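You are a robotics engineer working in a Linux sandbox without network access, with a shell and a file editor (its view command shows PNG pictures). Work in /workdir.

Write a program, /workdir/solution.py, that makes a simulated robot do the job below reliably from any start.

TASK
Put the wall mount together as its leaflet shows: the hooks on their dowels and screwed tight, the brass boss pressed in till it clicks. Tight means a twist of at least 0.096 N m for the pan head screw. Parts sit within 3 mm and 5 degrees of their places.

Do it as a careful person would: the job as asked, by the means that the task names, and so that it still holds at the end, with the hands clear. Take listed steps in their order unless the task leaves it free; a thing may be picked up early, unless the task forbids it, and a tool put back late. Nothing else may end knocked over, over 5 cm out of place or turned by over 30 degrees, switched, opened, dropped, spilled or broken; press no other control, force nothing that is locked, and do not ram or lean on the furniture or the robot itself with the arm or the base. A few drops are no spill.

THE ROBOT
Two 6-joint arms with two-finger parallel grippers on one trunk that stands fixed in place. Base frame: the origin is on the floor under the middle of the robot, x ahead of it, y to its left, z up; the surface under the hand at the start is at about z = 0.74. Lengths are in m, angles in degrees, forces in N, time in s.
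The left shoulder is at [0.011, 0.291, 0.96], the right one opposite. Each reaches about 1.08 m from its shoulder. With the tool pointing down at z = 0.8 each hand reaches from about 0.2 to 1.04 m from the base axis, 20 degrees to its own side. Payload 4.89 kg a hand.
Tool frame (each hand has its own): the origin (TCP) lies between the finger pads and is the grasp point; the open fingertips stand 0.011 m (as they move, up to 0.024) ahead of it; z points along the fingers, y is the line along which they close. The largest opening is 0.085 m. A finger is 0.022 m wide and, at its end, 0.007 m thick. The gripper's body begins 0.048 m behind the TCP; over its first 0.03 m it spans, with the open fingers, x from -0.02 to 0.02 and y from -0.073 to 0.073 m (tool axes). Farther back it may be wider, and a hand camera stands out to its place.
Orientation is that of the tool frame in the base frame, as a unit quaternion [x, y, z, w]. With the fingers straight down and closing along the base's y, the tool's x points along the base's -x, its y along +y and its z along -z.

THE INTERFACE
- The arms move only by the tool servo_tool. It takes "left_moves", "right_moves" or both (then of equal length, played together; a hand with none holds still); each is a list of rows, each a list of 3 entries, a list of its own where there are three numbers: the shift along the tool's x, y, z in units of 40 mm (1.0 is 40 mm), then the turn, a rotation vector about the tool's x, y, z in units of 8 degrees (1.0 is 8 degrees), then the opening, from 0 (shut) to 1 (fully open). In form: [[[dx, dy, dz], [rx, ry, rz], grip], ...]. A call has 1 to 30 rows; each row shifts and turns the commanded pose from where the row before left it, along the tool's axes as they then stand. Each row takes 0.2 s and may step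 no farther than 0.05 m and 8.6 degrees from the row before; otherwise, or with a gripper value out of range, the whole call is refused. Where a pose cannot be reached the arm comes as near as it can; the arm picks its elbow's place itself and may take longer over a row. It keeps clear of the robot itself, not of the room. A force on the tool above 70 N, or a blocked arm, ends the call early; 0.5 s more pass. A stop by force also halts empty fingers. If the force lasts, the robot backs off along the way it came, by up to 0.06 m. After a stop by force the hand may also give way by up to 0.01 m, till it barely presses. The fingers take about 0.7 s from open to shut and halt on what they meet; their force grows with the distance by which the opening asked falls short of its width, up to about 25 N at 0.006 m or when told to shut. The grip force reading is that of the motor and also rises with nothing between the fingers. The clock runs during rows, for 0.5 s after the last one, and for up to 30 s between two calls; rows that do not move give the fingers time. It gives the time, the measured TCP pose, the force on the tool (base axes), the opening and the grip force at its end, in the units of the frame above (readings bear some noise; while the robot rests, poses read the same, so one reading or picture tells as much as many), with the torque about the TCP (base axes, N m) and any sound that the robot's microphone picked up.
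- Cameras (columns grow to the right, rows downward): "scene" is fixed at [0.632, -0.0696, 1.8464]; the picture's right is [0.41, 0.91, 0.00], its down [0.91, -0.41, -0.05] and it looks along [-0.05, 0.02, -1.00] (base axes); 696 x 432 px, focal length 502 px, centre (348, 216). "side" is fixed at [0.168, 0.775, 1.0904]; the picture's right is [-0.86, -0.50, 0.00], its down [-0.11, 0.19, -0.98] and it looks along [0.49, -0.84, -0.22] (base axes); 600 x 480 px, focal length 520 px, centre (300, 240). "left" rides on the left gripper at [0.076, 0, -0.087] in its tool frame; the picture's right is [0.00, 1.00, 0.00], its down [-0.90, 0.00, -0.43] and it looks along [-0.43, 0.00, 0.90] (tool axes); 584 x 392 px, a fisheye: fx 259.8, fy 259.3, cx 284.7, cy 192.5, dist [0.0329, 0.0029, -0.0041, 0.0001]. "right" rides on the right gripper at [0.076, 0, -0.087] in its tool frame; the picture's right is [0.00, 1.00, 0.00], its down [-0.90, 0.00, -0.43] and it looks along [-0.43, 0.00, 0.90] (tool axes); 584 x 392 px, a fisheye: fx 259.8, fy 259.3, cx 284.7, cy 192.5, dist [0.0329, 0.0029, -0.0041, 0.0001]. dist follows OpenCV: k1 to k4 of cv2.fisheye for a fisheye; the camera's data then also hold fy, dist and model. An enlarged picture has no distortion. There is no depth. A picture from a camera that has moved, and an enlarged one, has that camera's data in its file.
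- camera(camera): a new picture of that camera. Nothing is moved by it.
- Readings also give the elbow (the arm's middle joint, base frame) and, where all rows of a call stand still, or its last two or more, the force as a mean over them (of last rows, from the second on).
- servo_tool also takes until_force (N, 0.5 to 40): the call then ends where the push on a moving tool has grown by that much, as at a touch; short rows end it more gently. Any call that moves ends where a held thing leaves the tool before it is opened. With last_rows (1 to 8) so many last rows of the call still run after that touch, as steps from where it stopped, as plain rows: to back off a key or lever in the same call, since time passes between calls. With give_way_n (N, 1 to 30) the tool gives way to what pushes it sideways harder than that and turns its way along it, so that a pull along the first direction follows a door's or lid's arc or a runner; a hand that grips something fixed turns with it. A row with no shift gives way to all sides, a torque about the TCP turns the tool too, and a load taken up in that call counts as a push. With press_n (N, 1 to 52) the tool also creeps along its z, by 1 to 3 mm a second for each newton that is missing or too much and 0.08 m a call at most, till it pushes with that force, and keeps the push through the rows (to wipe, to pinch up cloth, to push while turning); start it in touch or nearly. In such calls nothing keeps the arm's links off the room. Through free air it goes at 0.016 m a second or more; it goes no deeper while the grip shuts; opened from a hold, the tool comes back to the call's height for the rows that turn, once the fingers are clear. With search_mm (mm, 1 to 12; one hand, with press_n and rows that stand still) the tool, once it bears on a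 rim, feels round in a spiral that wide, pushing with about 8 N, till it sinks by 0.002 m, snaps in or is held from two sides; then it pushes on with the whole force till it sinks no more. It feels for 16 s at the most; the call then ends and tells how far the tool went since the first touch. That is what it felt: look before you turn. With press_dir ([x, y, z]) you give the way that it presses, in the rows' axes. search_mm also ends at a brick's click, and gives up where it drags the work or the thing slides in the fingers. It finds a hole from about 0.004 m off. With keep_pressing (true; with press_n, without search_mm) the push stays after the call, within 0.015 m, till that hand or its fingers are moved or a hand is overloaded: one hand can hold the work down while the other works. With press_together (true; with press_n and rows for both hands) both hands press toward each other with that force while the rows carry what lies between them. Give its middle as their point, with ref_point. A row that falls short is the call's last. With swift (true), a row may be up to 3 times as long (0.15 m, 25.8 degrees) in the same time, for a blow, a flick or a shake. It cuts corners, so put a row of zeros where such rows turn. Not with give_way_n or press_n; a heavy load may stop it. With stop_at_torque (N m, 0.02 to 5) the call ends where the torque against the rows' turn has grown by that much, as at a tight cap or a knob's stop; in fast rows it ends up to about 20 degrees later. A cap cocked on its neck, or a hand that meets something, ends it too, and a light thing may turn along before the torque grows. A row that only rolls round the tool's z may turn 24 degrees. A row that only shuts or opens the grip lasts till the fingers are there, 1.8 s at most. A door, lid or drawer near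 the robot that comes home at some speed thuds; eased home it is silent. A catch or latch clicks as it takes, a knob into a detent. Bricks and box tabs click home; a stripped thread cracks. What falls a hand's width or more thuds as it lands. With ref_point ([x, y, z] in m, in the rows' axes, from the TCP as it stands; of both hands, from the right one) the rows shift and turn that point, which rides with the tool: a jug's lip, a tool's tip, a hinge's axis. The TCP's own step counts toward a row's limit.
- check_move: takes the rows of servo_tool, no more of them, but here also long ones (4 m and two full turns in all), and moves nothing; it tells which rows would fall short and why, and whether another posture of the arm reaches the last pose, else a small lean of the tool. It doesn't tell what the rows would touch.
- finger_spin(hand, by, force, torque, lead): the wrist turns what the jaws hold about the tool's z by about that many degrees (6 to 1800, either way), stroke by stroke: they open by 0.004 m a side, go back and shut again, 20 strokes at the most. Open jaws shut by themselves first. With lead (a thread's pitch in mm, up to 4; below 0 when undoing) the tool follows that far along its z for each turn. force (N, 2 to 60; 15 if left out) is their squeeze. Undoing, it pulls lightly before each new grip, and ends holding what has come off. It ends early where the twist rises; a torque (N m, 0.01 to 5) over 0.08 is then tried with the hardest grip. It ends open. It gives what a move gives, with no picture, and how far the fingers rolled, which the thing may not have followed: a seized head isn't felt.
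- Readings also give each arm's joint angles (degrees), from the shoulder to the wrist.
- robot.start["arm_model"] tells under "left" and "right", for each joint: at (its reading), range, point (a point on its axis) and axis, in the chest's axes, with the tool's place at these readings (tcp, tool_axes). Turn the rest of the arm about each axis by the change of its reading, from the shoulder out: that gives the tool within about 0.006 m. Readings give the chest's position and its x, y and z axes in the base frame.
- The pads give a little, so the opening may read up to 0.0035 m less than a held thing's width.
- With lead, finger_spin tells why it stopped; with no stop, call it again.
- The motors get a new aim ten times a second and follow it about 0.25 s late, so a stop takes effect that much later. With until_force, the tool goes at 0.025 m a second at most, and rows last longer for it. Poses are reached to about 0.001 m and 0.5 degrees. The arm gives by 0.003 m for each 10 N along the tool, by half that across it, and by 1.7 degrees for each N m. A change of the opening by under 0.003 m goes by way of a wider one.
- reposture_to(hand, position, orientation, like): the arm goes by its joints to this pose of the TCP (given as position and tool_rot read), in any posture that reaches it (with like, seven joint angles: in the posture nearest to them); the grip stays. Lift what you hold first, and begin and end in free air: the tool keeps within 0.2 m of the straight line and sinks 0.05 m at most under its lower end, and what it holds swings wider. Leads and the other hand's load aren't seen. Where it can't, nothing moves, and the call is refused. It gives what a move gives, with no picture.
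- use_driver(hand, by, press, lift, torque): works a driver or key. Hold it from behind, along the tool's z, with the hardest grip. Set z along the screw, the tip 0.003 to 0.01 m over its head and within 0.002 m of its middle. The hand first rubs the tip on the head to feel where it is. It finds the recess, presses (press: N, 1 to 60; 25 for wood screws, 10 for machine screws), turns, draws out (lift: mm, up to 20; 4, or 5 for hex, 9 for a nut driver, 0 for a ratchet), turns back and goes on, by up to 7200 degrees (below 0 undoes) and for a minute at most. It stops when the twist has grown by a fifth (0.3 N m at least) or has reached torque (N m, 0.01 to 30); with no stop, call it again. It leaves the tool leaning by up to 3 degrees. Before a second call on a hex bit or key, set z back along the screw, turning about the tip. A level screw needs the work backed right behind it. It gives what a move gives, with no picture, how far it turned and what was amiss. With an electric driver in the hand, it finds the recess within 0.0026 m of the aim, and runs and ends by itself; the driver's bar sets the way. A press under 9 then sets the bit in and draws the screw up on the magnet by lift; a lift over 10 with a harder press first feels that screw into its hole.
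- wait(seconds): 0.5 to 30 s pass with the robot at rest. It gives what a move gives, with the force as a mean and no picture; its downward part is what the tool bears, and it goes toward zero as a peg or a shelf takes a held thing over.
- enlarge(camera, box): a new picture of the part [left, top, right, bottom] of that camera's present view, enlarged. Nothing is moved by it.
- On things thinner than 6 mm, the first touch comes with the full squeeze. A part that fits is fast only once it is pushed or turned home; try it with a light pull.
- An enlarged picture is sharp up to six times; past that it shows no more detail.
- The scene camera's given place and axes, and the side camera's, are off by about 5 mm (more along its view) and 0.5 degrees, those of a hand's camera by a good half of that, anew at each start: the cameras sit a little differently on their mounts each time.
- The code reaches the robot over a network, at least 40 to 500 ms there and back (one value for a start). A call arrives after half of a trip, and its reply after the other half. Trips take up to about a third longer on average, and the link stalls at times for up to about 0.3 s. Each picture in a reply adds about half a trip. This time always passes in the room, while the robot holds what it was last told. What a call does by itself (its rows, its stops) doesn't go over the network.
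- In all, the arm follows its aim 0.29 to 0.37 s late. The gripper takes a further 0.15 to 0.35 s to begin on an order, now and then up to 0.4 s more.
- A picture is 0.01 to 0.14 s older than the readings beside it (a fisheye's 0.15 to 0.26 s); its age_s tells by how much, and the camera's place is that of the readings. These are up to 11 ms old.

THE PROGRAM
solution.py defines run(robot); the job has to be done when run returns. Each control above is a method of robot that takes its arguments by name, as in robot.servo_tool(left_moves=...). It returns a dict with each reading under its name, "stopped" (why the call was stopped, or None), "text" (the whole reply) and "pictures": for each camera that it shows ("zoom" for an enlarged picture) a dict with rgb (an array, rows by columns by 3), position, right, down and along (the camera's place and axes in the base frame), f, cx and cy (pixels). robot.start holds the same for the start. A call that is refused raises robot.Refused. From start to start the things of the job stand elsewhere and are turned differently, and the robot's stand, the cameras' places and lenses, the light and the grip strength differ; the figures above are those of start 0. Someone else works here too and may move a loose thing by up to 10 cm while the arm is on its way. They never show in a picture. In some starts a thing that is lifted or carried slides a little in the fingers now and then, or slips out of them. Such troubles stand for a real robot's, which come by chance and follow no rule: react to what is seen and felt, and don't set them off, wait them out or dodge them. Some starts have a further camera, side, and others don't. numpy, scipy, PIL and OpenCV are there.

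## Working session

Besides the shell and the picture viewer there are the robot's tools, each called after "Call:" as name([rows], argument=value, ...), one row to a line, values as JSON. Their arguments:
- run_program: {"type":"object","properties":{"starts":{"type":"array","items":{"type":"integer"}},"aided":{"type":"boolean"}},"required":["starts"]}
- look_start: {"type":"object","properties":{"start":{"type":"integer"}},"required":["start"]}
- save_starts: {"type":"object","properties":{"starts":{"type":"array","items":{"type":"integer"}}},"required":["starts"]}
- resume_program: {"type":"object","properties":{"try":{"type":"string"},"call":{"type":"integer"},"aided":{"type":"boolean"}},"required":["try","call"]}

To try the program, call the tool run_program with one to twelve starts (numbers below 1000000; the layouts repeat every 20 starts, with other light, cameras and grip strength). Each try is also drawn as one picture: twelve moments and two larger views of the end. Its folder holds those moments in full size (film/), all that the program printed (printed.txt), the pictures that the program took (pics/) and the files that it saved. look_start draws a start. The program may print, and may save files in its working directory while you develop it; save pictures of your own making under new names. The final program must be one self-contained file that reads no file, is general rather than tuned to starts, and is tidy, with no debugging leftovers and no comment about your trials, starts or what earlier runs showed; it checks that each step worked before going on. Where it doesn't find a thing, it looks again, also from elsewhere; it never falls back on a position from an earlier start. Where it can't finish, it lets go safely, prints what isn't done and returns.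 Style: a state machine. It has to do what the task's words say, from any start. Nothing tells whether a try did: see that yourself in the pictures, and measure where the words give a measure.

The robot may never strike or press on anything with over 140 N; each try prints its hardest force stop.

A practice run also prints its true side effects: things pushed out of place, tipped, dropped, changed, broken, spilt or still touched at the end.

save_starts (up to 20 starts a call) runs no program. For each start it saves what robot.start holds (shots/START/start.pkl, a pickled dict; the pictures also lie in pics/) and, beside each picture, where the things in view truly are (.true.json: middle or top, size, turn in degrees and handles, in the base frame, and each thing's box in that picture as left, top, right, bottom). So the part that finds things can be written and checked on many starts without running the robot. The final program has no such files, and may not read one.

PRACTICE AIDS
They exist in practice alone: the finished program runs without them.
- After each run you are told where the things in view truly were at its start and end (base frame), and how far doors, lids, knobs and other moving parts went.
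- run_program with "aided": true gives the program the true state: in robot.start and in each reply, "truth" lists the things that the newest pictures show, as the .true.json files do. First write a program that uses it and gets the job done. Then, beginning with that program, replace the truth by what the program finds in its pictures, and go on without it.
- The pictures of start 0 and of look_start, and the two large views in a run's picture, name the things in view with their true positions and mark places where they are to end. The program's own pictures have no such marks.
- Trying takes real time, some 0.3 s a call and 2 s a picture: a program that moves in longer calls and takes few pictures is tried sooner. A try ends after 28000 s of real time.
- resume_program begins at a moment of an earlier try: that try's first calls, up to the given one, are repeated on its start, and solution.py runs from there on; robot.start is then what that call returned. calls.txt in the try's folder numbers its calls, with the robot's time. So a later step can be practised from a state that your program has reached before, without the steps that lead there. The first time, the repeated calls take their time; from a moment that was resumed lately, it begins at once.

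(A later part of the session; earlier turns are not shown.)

View /workdir/v/scene0.png

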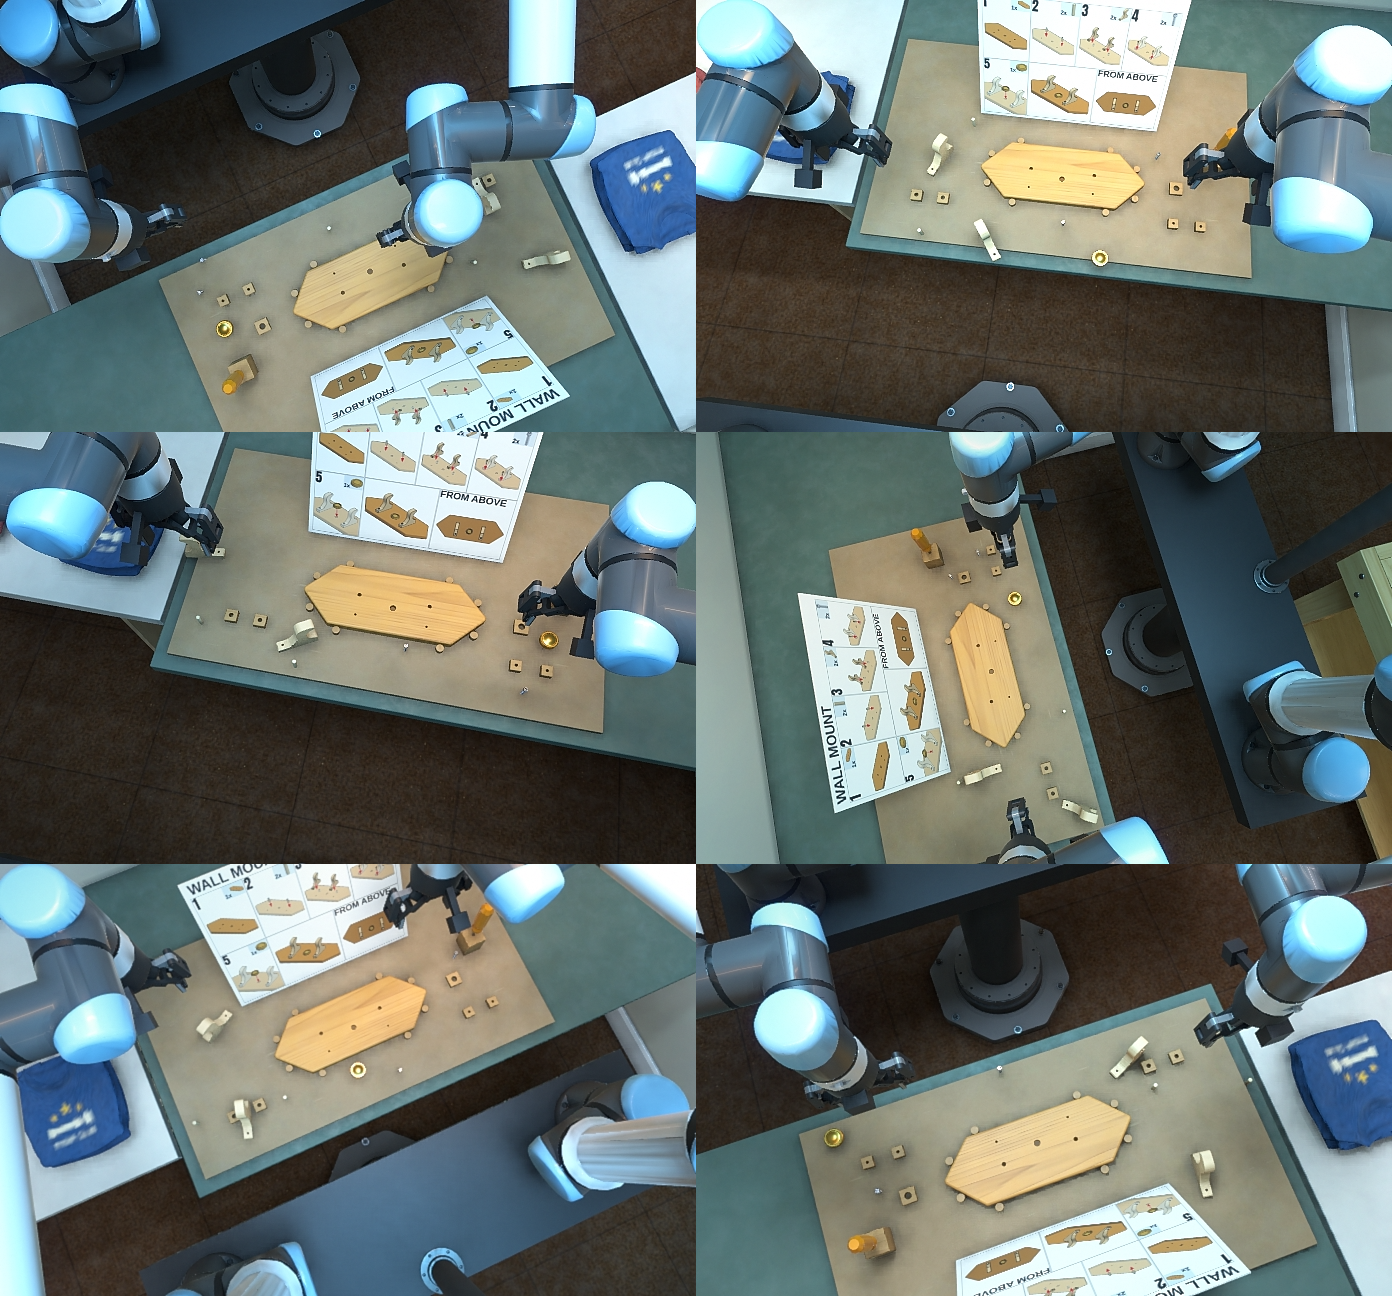

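View /workdir/v/scene1.png

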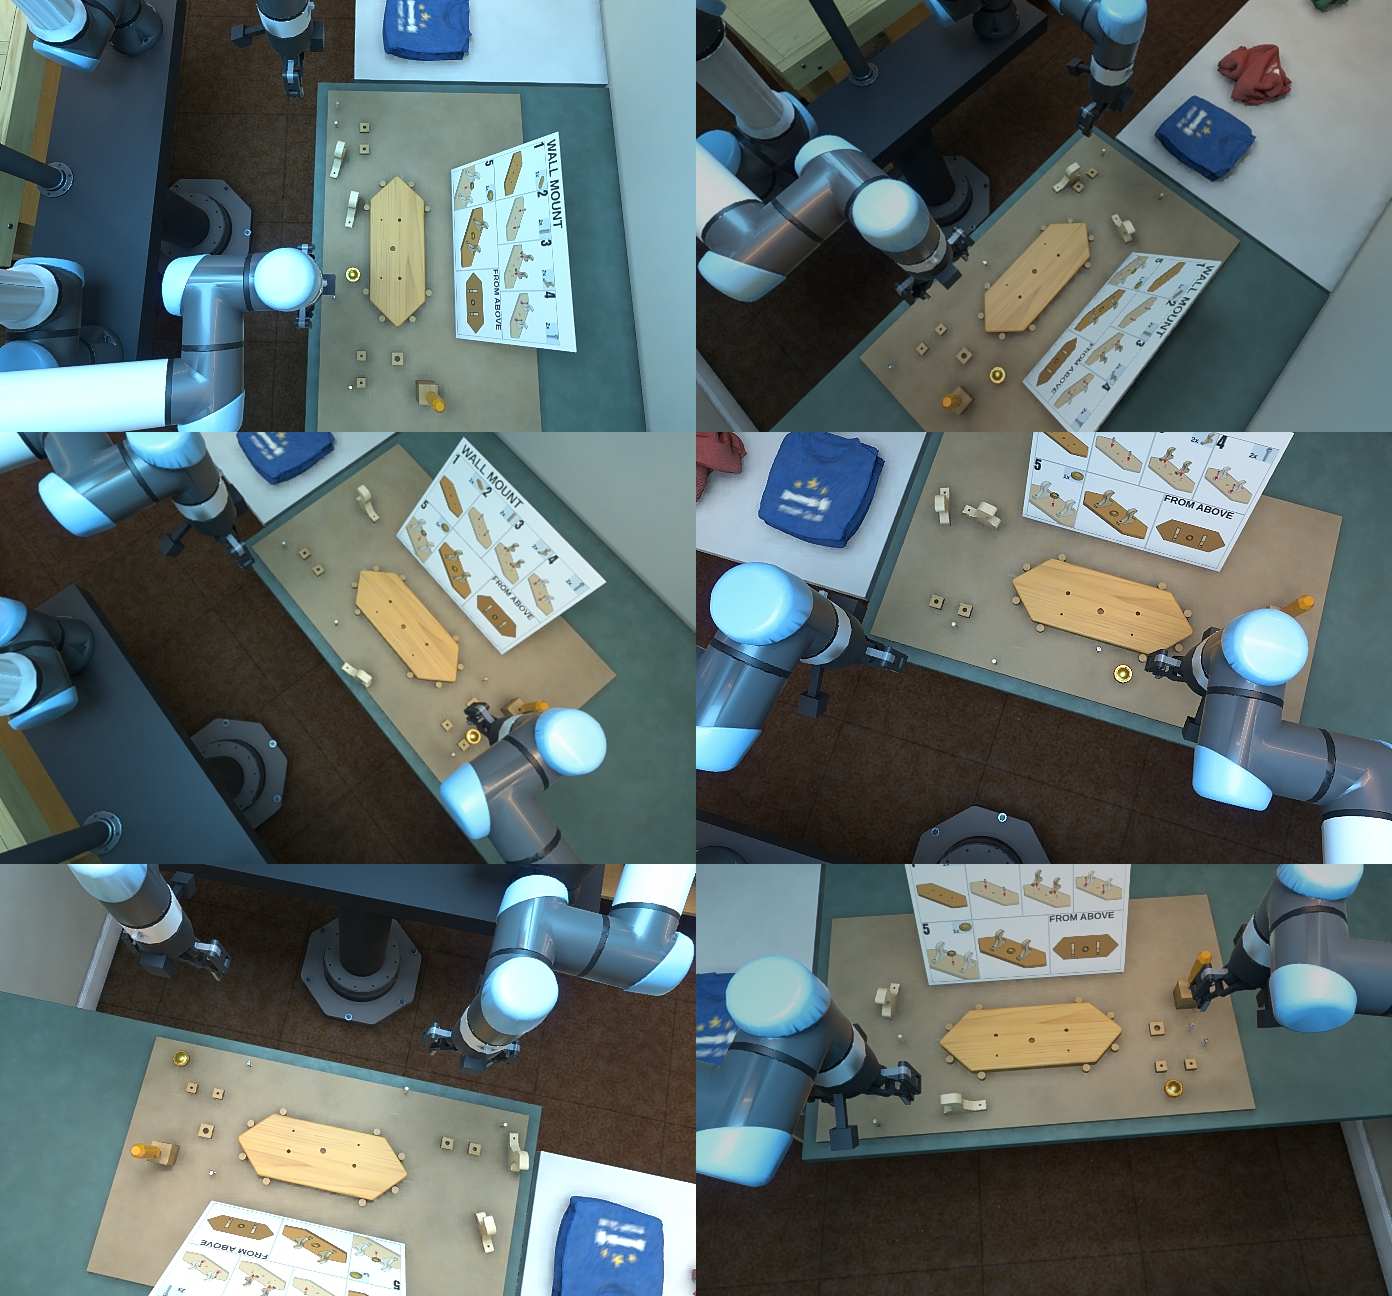

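View /workdir/v/scene2.png

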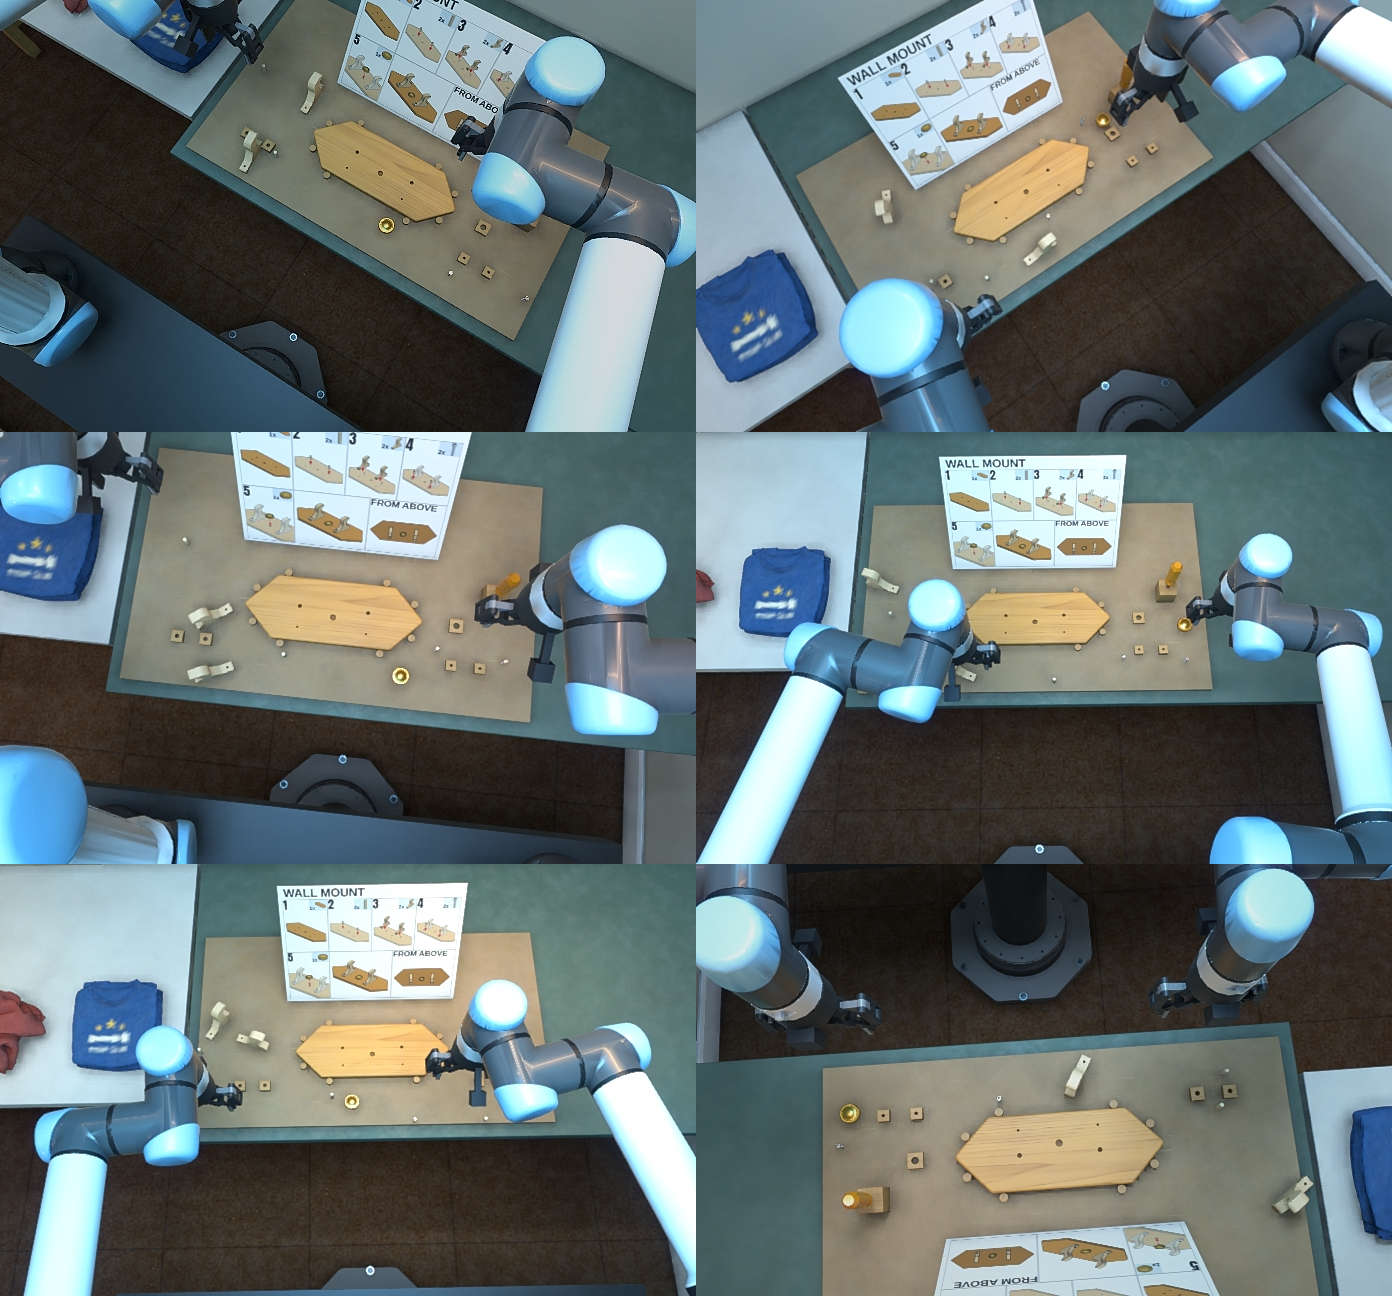

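```bash
cd /workdir; cat > tr.py <<'E'
import json,glob,pickle,numpy as np
def truth(s):
    D={}
    for f in glob.glob(f'shots/{s}/pics/*.true.json'):
        for t in json.load(open(f))['things']:
            D[(t['name'],tuple(t['centre']))]=t
    return [D[k] for k in sorted(D)]
if __name__=='__main__':
  for s in range(20):
    T=truth(s); d=pickle.load(open(f'shots/{s}/start.pkl','rb'))
    g=lambda n:[t for t in T if n in t['name']]
    P=g('plaque')[0]; c=np.array(P['centre'])
    rel=lambda n:' '.join('(%d,%d%s%s)'%(round((t['centre'][0]-c[0])*1000),round((t['centre'][1]-c[1])*1000),(';%d'%t['yaw'] if n=='hook' else ''),('' if abs(t['foot_top_z'][0]-.752)<.001 else ' z%.3f'%t['foot_top_z'][0])) for t in g(n))
    print(s,'P',c[:2],P['yaw'],P['size'][0],'dow',rel('dowel'),'hook',rel('hook'),'scr',rel('head screw'),'boss',rel('boss'),'drv',rel('driver'),'L',np.round(d['left_position'],2),'R',np.round(d['right_position'],2),len(d['pictures']))
E
python3 tr.py; python3 -c "
from tr import *
print(set((t['name'],tuple(t['size'])) for s in range(20) for t in truth(s)))"
```

```text
0 P [ 0.713 -0.05 ] -90.0 0.374 dow (-133,-42) (62,212) hook (-60,291;-91) (119,350;-7) scr (-183,-318) (-122,-351) boss (-29,-335) drv (65,-329) L [0.64 0.05 1.  ] R [ 0.48 -0.35  1.06] 4
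1 P [ 0.713 -0.1  ] -90.0 0.374 dow (-170,292) (109,221) hook (-176,143;-55) (7,284;-115) scr (-115,-13) (72,-213) boss (-183,-100) drv (65,-329) L [0.58 0.23 1.06] R [ 0.58 -0.34  1.1 ] 4
2 P [ 0.763 -0.05 ] -90.0 0.374 dow (-164,169) (-109,378) hook (-114,176;-150) (48,414;8) scr (-136,-273) (-91,-38) boss (-21,-314) drv (65,-329) L [0.65 0.27 1.08] R [ 0.67 -0.31  1.  ] 4
3 P [0.663 0.05 ] -90.0 0.374 dow (-161,140) (123,237) hook (-136,369;59) (62,232;-88) scr (-51,-313) (32,-267) boss (-114,-168) drv (65,-329) L [0.62 0.37 1.08] R [ 0.54 -0.14  1.07] 4
4 P [ 0.463 -0.05 ] -90.0 0.374 dow (-95,201) (-66,399) hook (-103,298;-106) (118,277;30) scr (-143,-52) (49,-285) boss (-104,31) drv (65,-329) L [0.56 0.26 1.06] R [ 0.52 -0.21  1.04] 4
5 P [ 0.713 -0.1  ] -90.0 0.374 dow (-41,253) (9,436 z0.740) hook (-108,224;25) (147,275;83) scr (-174,-21) (-25,-308) boss (-151,-363) drv (65,-329) L [0.68 0.22 1.04] R [ 0.58 -0.32  1.  ] 4
6 P [ 0.763 -0.15 ] -90.0 0.374 dow (-160,324) (-158,378) hook (-153,221;-16) (-115,94;-10) scr (-156,-120) (-110,-323) boss (-109,-65) drv (65,-329) L [0.54 0.14 1.09] R [ 0.57 -0.25  1.01] 4
7 P [ 0.713 -0.1  ] -90.0 0.374 dow (-101,388) (103,385) hook (-120,249;-12) (79,241;-115) scr (-119,-68) (-107,-388) boss (89,-237) drv (65,-329) L [0.63 0.2  1.03] R [ 0.64 -0.27  1.07] 4
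8 P [ 0.763 -0.05 ] -90.0 0.374 dow (-139,114) (-115,369) hook (-181,-23;-166) (129,317;-1) scr (-123,-314) (60,-228) boss (-55,-314) drv (65,-331) L [0.52 0.22 1.09] R [ 0.67 -0.34  1.01] 4
9 P [ 0.763 -0.1  ] -90.0 0.374 dow (-169,170) (-122,268) hook (113,289;169) (114,369;110) scr (-88,-17) (-58,-254) boss (-119,-76) drv (65,-329) L [0.52 0.21 1.04] R [ 0.62 -0.25  1.  ] 4
10 P [0.763 0.05 ] -90.0 0.374 dow (-181,149) (-149,372) hook (-97,404;-82) (81,368;115) scr (-163,-202) (83,-220) boss (-144,-355) drv (65,-329) L [0.55 0.25 1.03] R [ 0.52 -0.2   1.1 ] 4
11 P [ 0.763 -0.1  ] -90.0 0.374 dow (-161,309) (13,264) hook (-140,139;3) (107,288;79) scr (-43,-350) (-7,-326) boss (-135,-271) drv (65,-329) L [0.55 0.12 1.06] R [ 0.67 -0.41  1.03] 4
12 P [ 0.663 -0.05 ] -90.0 0.374 dow (-96,230) (76,378) hook (-128,280;-85) (72,238;-89) scr (-132,-244) (-96,-407) boss (-110,-73) drv (65,-329) L [0.62 0.27 1.04] R [ 0.64 -0.23  1.08] 4
13 P [ 0.763 -0.05 ] -90.0 0.374 dow (-132,180) (-72,283) hook (-146,50;-177) (138,283;68) scr (-91,-8) (64,-212) boss (41,-260) drv (65,-329) L [0.52 0.2  1.09] R [ 0.69 -0.28  1.01] 4
14 P [0.563 0.05 ] -90.0 0.374 dow (-101,92) (119,330) hook (-152,232;26) (-36,250;37) scr (-67,-363) (-55,-221) boss (-119,-152) drv (65,-329) L [0.69 0.41 1.01] R [ 0.51 -0.24  1.08] 4
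15 P [0.763 0.   ] -90.0 0.374 dow (-162,-45) (12,357) hook (-136,183;-24) (94,386;-19) scr (-115,-366) (-107,-214) boss (-22,-372) drv (65,-329) L [0.54 0.13 1.1 ] R [ 0.66 -0.38  1.01] 4
16 P [0.713 0.   ] -90.0 0.374 dow (-116,99) (4,419) hook (27,292;159) (76,381;-124) scr (-180,-259) (-179,-94) boss (-131,52) drv (65,-329) L [0.5  0.33 1.03] R [ 0.54 -0.15  1.08] 4
17 P [0.763 0.05 ] -90.0 0.374 dow (-120,314) (-58,296) hook (-133,44;-119) (108,407;-145) scr (-99,-102) (-34,-392) boss (-93,-375) drv (65,-329) L [0.6  0.25 1.03] R [ 0.6  -0.25  1.05] 4
18 P [0.763 0.   ] -90.0 0.374 dow (-162,293) (-37,400) hook (22,278;116) (72,333;93) scr (-142,-169) (-25,-395) boss (-170,34) drv (65,-329) L [0.55 0.33 1.04] R [ 0.54 -0.14  1.07] 4
19 P [0.713 0.   ] -90.0 0.374 dow (20,209) (137,261) hook (-149,388;136) (-124,118;-46) scr (-139,-69) (62,-277) boss (-35,-275) drv (65,-329) L [0.58 0.29 1.1 ] R [ 0.65 -0.21  1.01] 4
{('pan head screw', (0.009, 0.009, 0.028)), ('folded blue t-shirt', (0.215, 0.244, 0.021)), ('amber screwdriver', (0.028, 0.028, 0.17)), ('brass boss', (0.036, 0.036, 0.02)), ('pointed oiled plaque', (0.374, 0.134, 0.019)), ('pine hook', (0.019, 0.083, 0.072)), ('beech dowel', (0.008, 0.008, 0.03)), ('wall mount leaflet', (0.42, 0.193, 0.265)), ('wall mount project board', (0.86, 0.52, 0.062))}
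```

```bash
cd /workdir; cat > base.py <<'E'
import numpy as np, cv2, pickle
from scipy.spatial.transform import Rotation as Rot
from PIL import Image
DOWN=Rot.from_quat([0,1,0,0])
def yawed(a): return Rot.from_euler('z',a,degrees=True)*DOWN
def project(c,P):
    d=np.atleast_2d(P)-c['position']
    x,y,z=d@c['right'],d@c['down'],d@c['along']
    if c.get('model')=='fisheye':
        r=np.hypot(x,y)+1e-12; t=np.arctan2(r,z); k=c['dist']
        td=t*(1+k[0]*t**2+k[1]*t**4+k[2]*t**6+k[3]*t**8)
        return np.stack([c['cx']+c['f']*td*x/r,c['cy']+c['fy']*td*y/r],-1)
    return np.stack([c['cx']+c['f']*x/z,c['cy']+c.get('fy',c['f'])*y/z],-1)
class R:
    def __init__(s,robot):
        s.r=robot; s.last=dict(robot.start); s.grip={'left':1.,'right':1.}; s.n=0
    def upd(s,o):
        s.last.update(o); return o
    def pose(s,h): return np.array(s.last[h+'_position']),Rot.from_quat(s.last[h+'_tool_rot'])
    def go(s,h,p,q=None,grip=None,step=.04,**kw):
        p0,q0=s.pose(h); q=q0 if q is None else q; p=np.array(p,float)
        if grip is not None: s.grip[h]=grip
        rv=(q0.inv()*q).as_rotvec()
        n=max(1,int(np.ceil(max(np.linalg.norm(p-p0)/step,np.degrees(np.linalg.norm(rv))/8))))
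        rows=[]
        for i in range(n):
            qi=q0*Rot.from_rotvec(rv*i/n)
            rows.append([list(qi.inv().apply((p-p0)/n)/.04),list(np.degrees(rv)/n/8),s.grip[h]])
        for i in range(0,n,30):
            o=s.upd(s.r.servo_tool(**{h+'_moves':rows[i:i+30]},**kw))
            if o['stopped']: print('STOP',o['stopped']); break
        return o
    def zoom(s,cam,box,name):
        o=s.r.enlarge(camera=cam,box=[float(b) for b in box]); c=o['pictures']['zoom']
        Image.fromarray(c['rgb']).save(name+'.png'); pickle.dump(c,open(name+'.pkl','wb')); return o
    def pic(s,cam,name):
        o=s.r.camera(camera=cam); c=o['pictures'][cam]
        Image.fromarray(c['rgb']).save(name+'.png'); pickle.dump(c,open(name+'.pkl','wb')); return o
E
cat > e1.py <<'E'
def run(robot):
    r=R(robot)
    print(robot.start.get('truth'))
    T=robot.start['truth']
    o=r.go('left',[.70,-.05,1.0],Rot.from_euler('y',-25,degrees=True)*DOWN)
    print(o['text'],o.keys(),o.get('pictures',{}).keys())
    o=r.pic('left','leaf'); print(o['text'],o.keys())
    c=o['pictures']['left']
    u,v=project(c,[.95,-.05,.885])[0]
    o=r.zoom('left',[u-170,v-130,u+170,v+100],'leafz'); print(o['text'],{k:(v if k!='rgb' else v.shape) for k,v in o['pictures']['zoom'].items()})
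    c=r.r.camera(camera='side')['pictures']['side']
    for i,(P,w) in enumerate([([.95,-.05,.885],110),([.653,.241,.788],45),([.832,.3,.788],45),([.778,-.379,.83],50),([.684,-.385,.762],25)]):
        u,v=project(c,P)[0]
        o=r.zoom('side',[u-w,v-w,u+w,v+w],f'side{i}');print({k:(v if k!='rgb' else v.shape) for k,v in o['pictures']['zoom'].items()})
    r.go('left',[.6,.2,1.05],DOWN)
    for i,(h,P) in enumerate([('left',[.653,.241,.788]),('left',[.832,.3,.788]),('left',[.775,.162,.767]),('right',[.591,-.401,.766]),('right',[.684,-.385,.762]),('right',[.713,-.05,.771])]):
        P=np.array(P)
        r.go(h,[P[0]-.03,P[1],1.0],DOWN)
        r.go(h,[P[0]-.03,P[1],.87],DOWN) if i!=4 else r.go(h,[P[0]-.03,P[1],.9],DOWN)
        c=r.pic(h,f'p{i}')['pictures'][h]
        u,v=project(c,P)[0]; w=[80,80,35,35,40,130][i]
        o=r.zoom(h,[u-w,v-w,u+w,v+w],f'z{i}');print({k:(v if k!='rgb' else v.shape) for k,v in o['pictures']['zoom'].items()})
        r.go(h,[P[0]-.03,P[1],1.0],DOWN)
        if i==2: r.go(h,[.55,.35,1.05],DOWN)
E
cat base.py e1.py > solution.py
```

```text
(no output)
```

Call:
run_program(starts=[0], aided=true)

```text
start 0: the program ran to its end; ended at 38 s after 41 calls; force stops 0; side effects: none; picture: runs/002_start0/film.png
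truly, at the start (base frame, m): beech dowel middle [0.58, -0.092, 0.767], turned 28.0 degrees; pine hook middle [0.653, 0.241, 0.788], turned -91.0 degrees; beech dowel middle [0.775, 0.162, 0.767], turned -18.0 degrees; pine hook middle [0.832, 0.3, 0.788], turned -7.0 degrees; pan head screw middle [0.53, -0.368, 0.766], turned 156.0 degrees; pan head screw middle [0.591, -0.401, 0.766], turned 75.0 degrees; brass boss middle [0.684, -0.385, 0.762], turned -14.0 degrees; pointed oiled plaque middle [0.713, -0.05, 0.761], turned -90.0 degrees; wall mount project board middle [0.788, -0.05, 0.771], turned -90.0 degrees; amber screwdriver middle [0.778, -0.379, 0.837], turned -90.0 degrees; wall mount leaflet middle [0.95, -0.05, 0.885], turned -90.0 degrees
truly, at the end (base frame, m): beech dowel middle [0.58, -0.092, 0.767], turned 28.0 degrees; pine hook middle [0.653, 0.241, 0.788], turned -91.0 degrees; beech dowel middle [0.775, 0.162, 0.767], turned -18.0 degrees; pine hook middle [0.832, 0.3, 0.788], turned -7.0 degrees; pan head screw middle [0.53, -0.368, 0.766], turned 156.0 degrees; pan head screw middle [0.591, -0.401, 0.766], turned 75.0 degrees; brass boss middle [0.684, -0.385, 0.762], turned -14.0 degrees; pointed oiled plaque middle [0.713, -0.05, 0.761], turned -90.0 degrees; wall mount project board middle [0.788, -0.05, 0.771], turned -90.0 degrees; wall mount leaflet middle [0.95, -0.05, 0.885], turned -90.0 degrees; amber screwdriver middle [0.778, -0.379, 0.837], turned -90.0 degrees; folded blue t-shirt middle [0.799, 0.587, 0.771], turned -89.0 degrees
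': array([-0.1112,  0.1904, -0.9754]), 'along': array([ 0.4921, -0.8422, -0.2205]), 'f': 2775.3, 'cx': 848.8, 'cy': -272.0, 'age_s': 0.027, 'rgb': (480, 600, 3)}
{'position': array([0.168 , 0.775 , 1.0904]), 'right': array([-0.8634, -0.5045,  0.    ]), 'down': array([-0.1112,  0.1904, -0.9754]), 'along': array([ 0.4921, -0.8422, -0.2205]), 'f': 2775.3, 'cx': 1466.9, 'cy': -217.1, 'age_s': 0.047, 'rgb': (480, 600, 3)}
{'position': array([0.168 , 0.775 , 1.0904]), 'right': array([-0.8634, -0.5045,  0.    ]), 'down': array([-0.1112,  0.1904, -0.9754]), 'along': array([ 0.4921, -0.8422, -0.2205]), 'f': 2497.8, 'cx': 195.8, 'cy': 302.9, 'age_s': 0.037, 'rgb': (480, 600, 3)}
{'position': array([0.168 , 0.775 , 1.0904]), 'right': array([-0.8634, -0.5045,  0.    ]), 'down': array([-0.1112,  0.1904, -0.9754]), 'along': array([ 0.4921, -0.8422, -0.2205]), 'f': 4995.6, 'cx': -235.7, 'cy': 78.7, 'age_s': 0.047, 'rgb': (480, 600, 3)}
{'position': array([0.5468, 0.2379, 0.956 ]), 'right': array([-0.0014,  1.    , -0.0013]), 'down': array([0.9025, 0.0019, 0.4305]), 'along': array([ 4.305e-01, -5.000e-04, -9.025e-01]), 'f': 868.6, 'cx': 275.5, 'cy': 174.2, 'age_s': 0.18, 'rgb': (584, 584, 3)}
{'position': array([0.7234, 0.3012, 0.9599]), 'right': array([-0.0014,  1.    ,  0.0034]), 'down': array([ 9.004e-01, -2.000e-04,  4.349e-01]), 'along': array([ 0.4349,  0.0037, -0.9004]), 'f': 869.9, 'cx': 301.5, 'cy': 179.6, 'age_s': 0.174, 'rgb': (584, 584, 3)}
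{'position': array([0.6695, 0.1597, 0.9573]), 'right': array([-0.0027,  1.    ,  0.0029]), 'down': array([0.9033, 0.0012, 0.4291]), 'along': array([ 0.4291,  0.0038, -0.9032]), 'f': 2128.7, 'cx': 275.9, 'cy': 154.0, 'age_s': 0.195, 'rgb': (584, 584, 3)}
{'position': array([ 0.4816, -0.4018,  0.9556]), 'right': array([ 8.0e-04,  1.0e+00, -1.6e-03]), 'down': array([ 0.9018, -0.    ,  0.432 ]), 'along': array([ 0.432 , -0.0018, -0.9018]), 'f': 2125.0, 'cx': 280.1, 'cy': 124.0, 'age_s': 0.222, 'rgb': (584, 584, 3)}
{'position': array([ 0.5761, -0.385 ,  0.9843]), 'right': array([0.0016, 1.    , 0.0042]), 'down': array([ 0.9028, -0.0032,  0.4302]), 'along': array([ 0.4302,  0.003 , -0.9028]), 'f': 1865.9, 'cx': 297.7, 'cy': 277.4, 'age_s': 0.193, 'rgb': (584, 584, 3)}
{'position': array([ 0.6069, -0.0506,  0.9588]), 'right': array([0.0021, 1.    , 0.0018]), 'down': array([ 0.9007, -0.0026,  0.4344]), 'along': array([ 4.344e-01,  8.000e-04, -9.007e-01]), 'f': 481.1, 'cx': 289.6, 'cy': 248.5, 'age_s': 0.197, 'rgb': (584, 584, 3)}
```

```bash
cd /workdir; ls -R runs | head -80; head -c 6000 runs/002_start0/printed.txt | tail -c 4500; cat runs/002_start0/calls.txt | head -20
```

```text
runs:
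002_start0

runs/002_start0:
calls.txt
film
film.png
leaf.pkl
leaf.png
leafz.pkl
leafz.png
p0.pkl
p0.png
p1.pkl
p1.png
p2.pkl
p2.png
p3.pkl
p3.png
p4.pkl
p4.png
p5.pkl
p5.png
pics
printed.txt
side0.pkl
side0.png
side1.pkl
side1.png
side2.pkl
side2.png
side3.pkl
side3.png
side4.pkl
side4.png
solution.py
z0.pkl
z0.png
z1.pkl
z1.png
z2.pkl
z2.png
z3.pkl
z3.png
z4.pkl
z4.png
z5.pkl
z5.png

runs/002_start0/film:
00_0s.png
01_6s.png
02_6s.png
03_12s.png
04_19s.png
05_19s.png
06_24s.png
07_24s.png
08_30s.png
09_36s.png
10_36s.png
11_38s.png

runs/002_start0/pics:
000_left.json
000_left.png
000_right.json
000_right.png
000_scene.json
000_scene.png
000_side.json
000_side.png
002_left.json
002_left.png
003_zoom.json
003_zoom.png
004_side.json
004_side.png
005_zoom.json
005_zoom.png
[0.95, -0.05, 0.885], 'size': [0.42, 0.193, 0.265], 'yaw': -90.0, 'tilt': 0, 'foot_top_z': [0.752, 1.017]}]
time_s: 1.5
left_position: [0.6987, -0.0506, 1.0009]
left_tool_rot: [-0.001, 0.976, -0.002, 0.216]
left_wrist_force: [0.7, 1.1, 0.0]
left_ft_torque: [0.0, -0.01, -0.04]
left_grip_width: 0.0852
left_finger_force: 0.0
left_joint angles: [30.4, 34.0, 0.0, 75.2, 131.1, 102.2, 28.2]
left_elbow: [0.2582, 0.2924, 1.3147]
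right_position: [0.4817, -0.3478, 1.0598]
right_tool_rot: [0.0, 1.0, 0.0, 0.0]
right_wrist_force: [0.2, 0.5, 0.5]
right_ft_torque: [-0.01, -0.04, 0.0]
right_grip_width: 0.0853
right_finger_force: 0.1
right_joint angles: [-8.6, -10.6, 0.0, 111.8, 101.2, 90.0, -8.5]
right_elbow: [-0.0132, -0.4012, 1.3761]
left joints allow a turn about the tool's z of: [200.0, -140.0]
chest position: [-0.0001, -0.0, 0.96]
chest axes: [[1.0, -0.0001, 0.0001], [0.0001, 1.0, -0.0001], [-0.0001, 0.0001, 1.0]] dict_keys(['stopped', 'text', 'time_s', 'left_position', 'left_tool_rot', 'left_wrist_force', 'left_ft_torque', 'left_grip_width', 'left_finger_force', 'left_joint angles', 'left_elbow', 'right_position', 'right_tool_rot', 'right_wrist_force', 'right_ft_torque', 'right_grip_width', 'right_finger_force', 'right_joint angles', 'right_elbow', "left joints allow a turn about the tool's z of", 'chest position', 'chest axes', 'truth', 'pictures']) dict_keys([])
taken dict_keys(['stopped', 'text', 'taken', 'truth', 'pictures'])
1.26 times; it has an f, cx and cy of its own {'position': array([ 0.5931, -0.051 ,  1.0468]), 'right': array([-2.0e-04,  1.0e+00, -4.5e-03]), 'down': array([0.6366, 0.0036, 0.7712]), 'along': array([ 0.7712, -0.0027, -0.6366]), 'f': 327.4, 'cx': 289.2, 'cy': 191.7, 'age_s': 0.175, 'rgb': (584, 584, 3)}
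{'position': array([0.168 , 0.775 , 1.0904]), 'right': array([-0.8634, -0.5045,  0.    ]), 'down': array([-0.1112,  0.1904, -0.9754]), 'along': array([ 0.4921, -0.8422, -0.2205]), 'f': 1135.4, 'cx': 561.4, 'cy': 284.1, 'age_s': 0.027, 'rgb': (480, 600, 3)}
{'position': array([0.168 , 0.775 , 1.0904]), 'right': array([-0.8634, -0.5045,  0.    ]), 'down': array([-0.1112,  0.1904, -0.9754]), 'along': array([ 0.4921, -0.8422, -0.2205]), 'f': 2775.3, 'cx': 848.8, 'cy': -272.0, 'age_s': 0.027, 'rgb': (480, 600, 3)}
{'position': array([0.168 , 0.775 , 1.0904]), 'right': array([-0.8634, -0.5045,  0.    ]), 'down': array([-0.1112,  0.1904, -0.9754]), 'along': array([ 0.4921, -0.8422, -0.2205]), 'f': 2775.3, 'cx': 1466.9, 'cy': -217.1, 'age_s': 0.047, 'rgb': (480, 600, 3)}
{'position': array([0.168 , 0.775 , 1.0904]), 'right': array([-0.8634, -0.5045,  0.    ]), 'down': array([-0.1112,  0.1904, -0.9754]), 'along': array([ 0.4921, -0.8422, -0.2205]), 'f': 2497.8, 'cx': 195.8, 'cy': 302.9, 'age_s': 0.037, 'rgb': (480, 600, 3)}
{'position': array([0.168 , 0.775 , 1.0904]), 'right': array([-0.8634, -0.5045,  0.    ]), 'down': array([-0.1112,  0.1904, -0.9754]), 'along': array([ 0.4921, -0.8422, -0.2205]), 'f': 4995.6, 'cx': -235.7, 'cy': 78.7, 'age_s': 0.047, 'rgb': (480, 600, 3)}
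{'position': array([0.5468, 0.2379, 0.956 ]), 'right': array([-0.0014,  1.    , -0.0013]), 'down': array([0.9025, 0.0019, 0.4305]), 'along': array([ 4.305e-01, -5.000e-04, -9.025e-01]), 'f': 868.6, 'cx': 275.5, 'cy': 174.2, 'age_s': 0.18, 'rgb': (584, 584, 3)}
{'position': array([0.7234, 0.3012, 0.9599]), 'right': array([-0.0014,  1.    ,  0.0034]), 'down': array([ 9.004e-01, -2.000e-04,  4.349e-01]), 'along': array([ 0.4349,  0.0037, -0.9004]), 'f': 869.9, 'cx': 301.5, 'cy': 179.6, 'age_s': 0.174, 'rgb': (584, 584, 3)}
{'position': array([0.6695, 0.1597, 0.9573]), 'right': array([-0.0027,  1.    ,  0.0029]), 'down': array([0.9033, 0.0012, 0.4291]), 'along': array([ 0.4291,  0.0038, -0.9032]), 'f': 2128.7, 'cx': 275.9, 'cy': 154.0, 'age_s': 0.195, 'rgb': (584, 584, 3)}
{'position': array([ 0.4816, -0.4018,  0.9556]), 'right': array([ 8.0e-04,  1.0e+00, -1.6e-03]), 'down': array([ 0.9018, -0.    ,  0.432 ]), 'along': array([ 0.432 , -0.0018, -0.9018]), 'f': 2125.0, 'cx': 280.1, 'cy': 124.0, 'age_s': 0.222, 'rgb': (584, 584, 3)}
{'position': array([ 0.5761, -0.385 ,  0.9843]), 'right': array([0.0016, 1.    , 0.0042]), 'down': array([ 0.9028, -0.0032,  0.4302]), 'along': array([ 0.4302,  0.003 , -0.9028]), 'f': 1865.9, 'cx': 297.7, 'cy': 277.4, 'age_s': 0.193, 'rgb': (584, 584, 3)}
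{'position': array([ 0.6069, -0.0506,  0.9588]), 'right': array([0.0021, 1.    , 0.0018]), 'down': array([ 0.9007, -0.0026,  0.4344]), 'along': array([ 4.344e-01,  1 1.5 s servo_tool
2 1.6 s camera
3 1.8 s enlarge
4 2.3 s camera
5 2.4 s enlarge
6 2.7 s enlarge
7 3.1 s enlarge
8 3.5 s enlarge
9 3.8 s enlarge
10 6.1 s servo_tool
11 7.2 s servo_tool
12 8.6 s servo_tool
13 8.6 s camera
14 8.9 s enlarge
15 10.7 s servo_tool
16 12.4 s servo_tool
17 13.8 s servo_tool
18 13.9 s camera
19 14.2 s enlarge
20 15.9 s servo_tool
```

```bash
cd /workdir; cat > mont.py <<'E'
import sys
from PIL import Image, ImageDraw
def mont(files,out,cols=3,size=None):
    ims=[Image.open(f).convert('RGB') for f in files]
    if size: ims=[i.resize((size,int(size*i.height/i.width)),Image.LANCZOS) for i in ims]
    w=max(i.width for i in ims); h=max(i.height for i in ims)
    W=Image.new('RGB',(w*cols,h*((len(ims)+cols-1)//cols)))
    for k,i in enumerate(ims):
        ImageDraw.Draw(i).text((3,3),'/'.join(files[k].split('/')[-3:]).replace('runs/',''),fill=(255,0,255))
        W.paste(i,(w*(k%cols),h*(k//cols)))
    W.save(out)
if __name__=='__main__':
    mont(sys.argv[4:],sys.argv[1],int(sys.argv[2]),int(sys.argv[3]) or None)
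E
d=runs/002_start0; python3 mont.py v/a.png 3 0 $d/leafz.png $d/side[0-4].png; python3 mont.py v/b.png 3 0 $d/z[0-5].png
```

```text
(no output)
```

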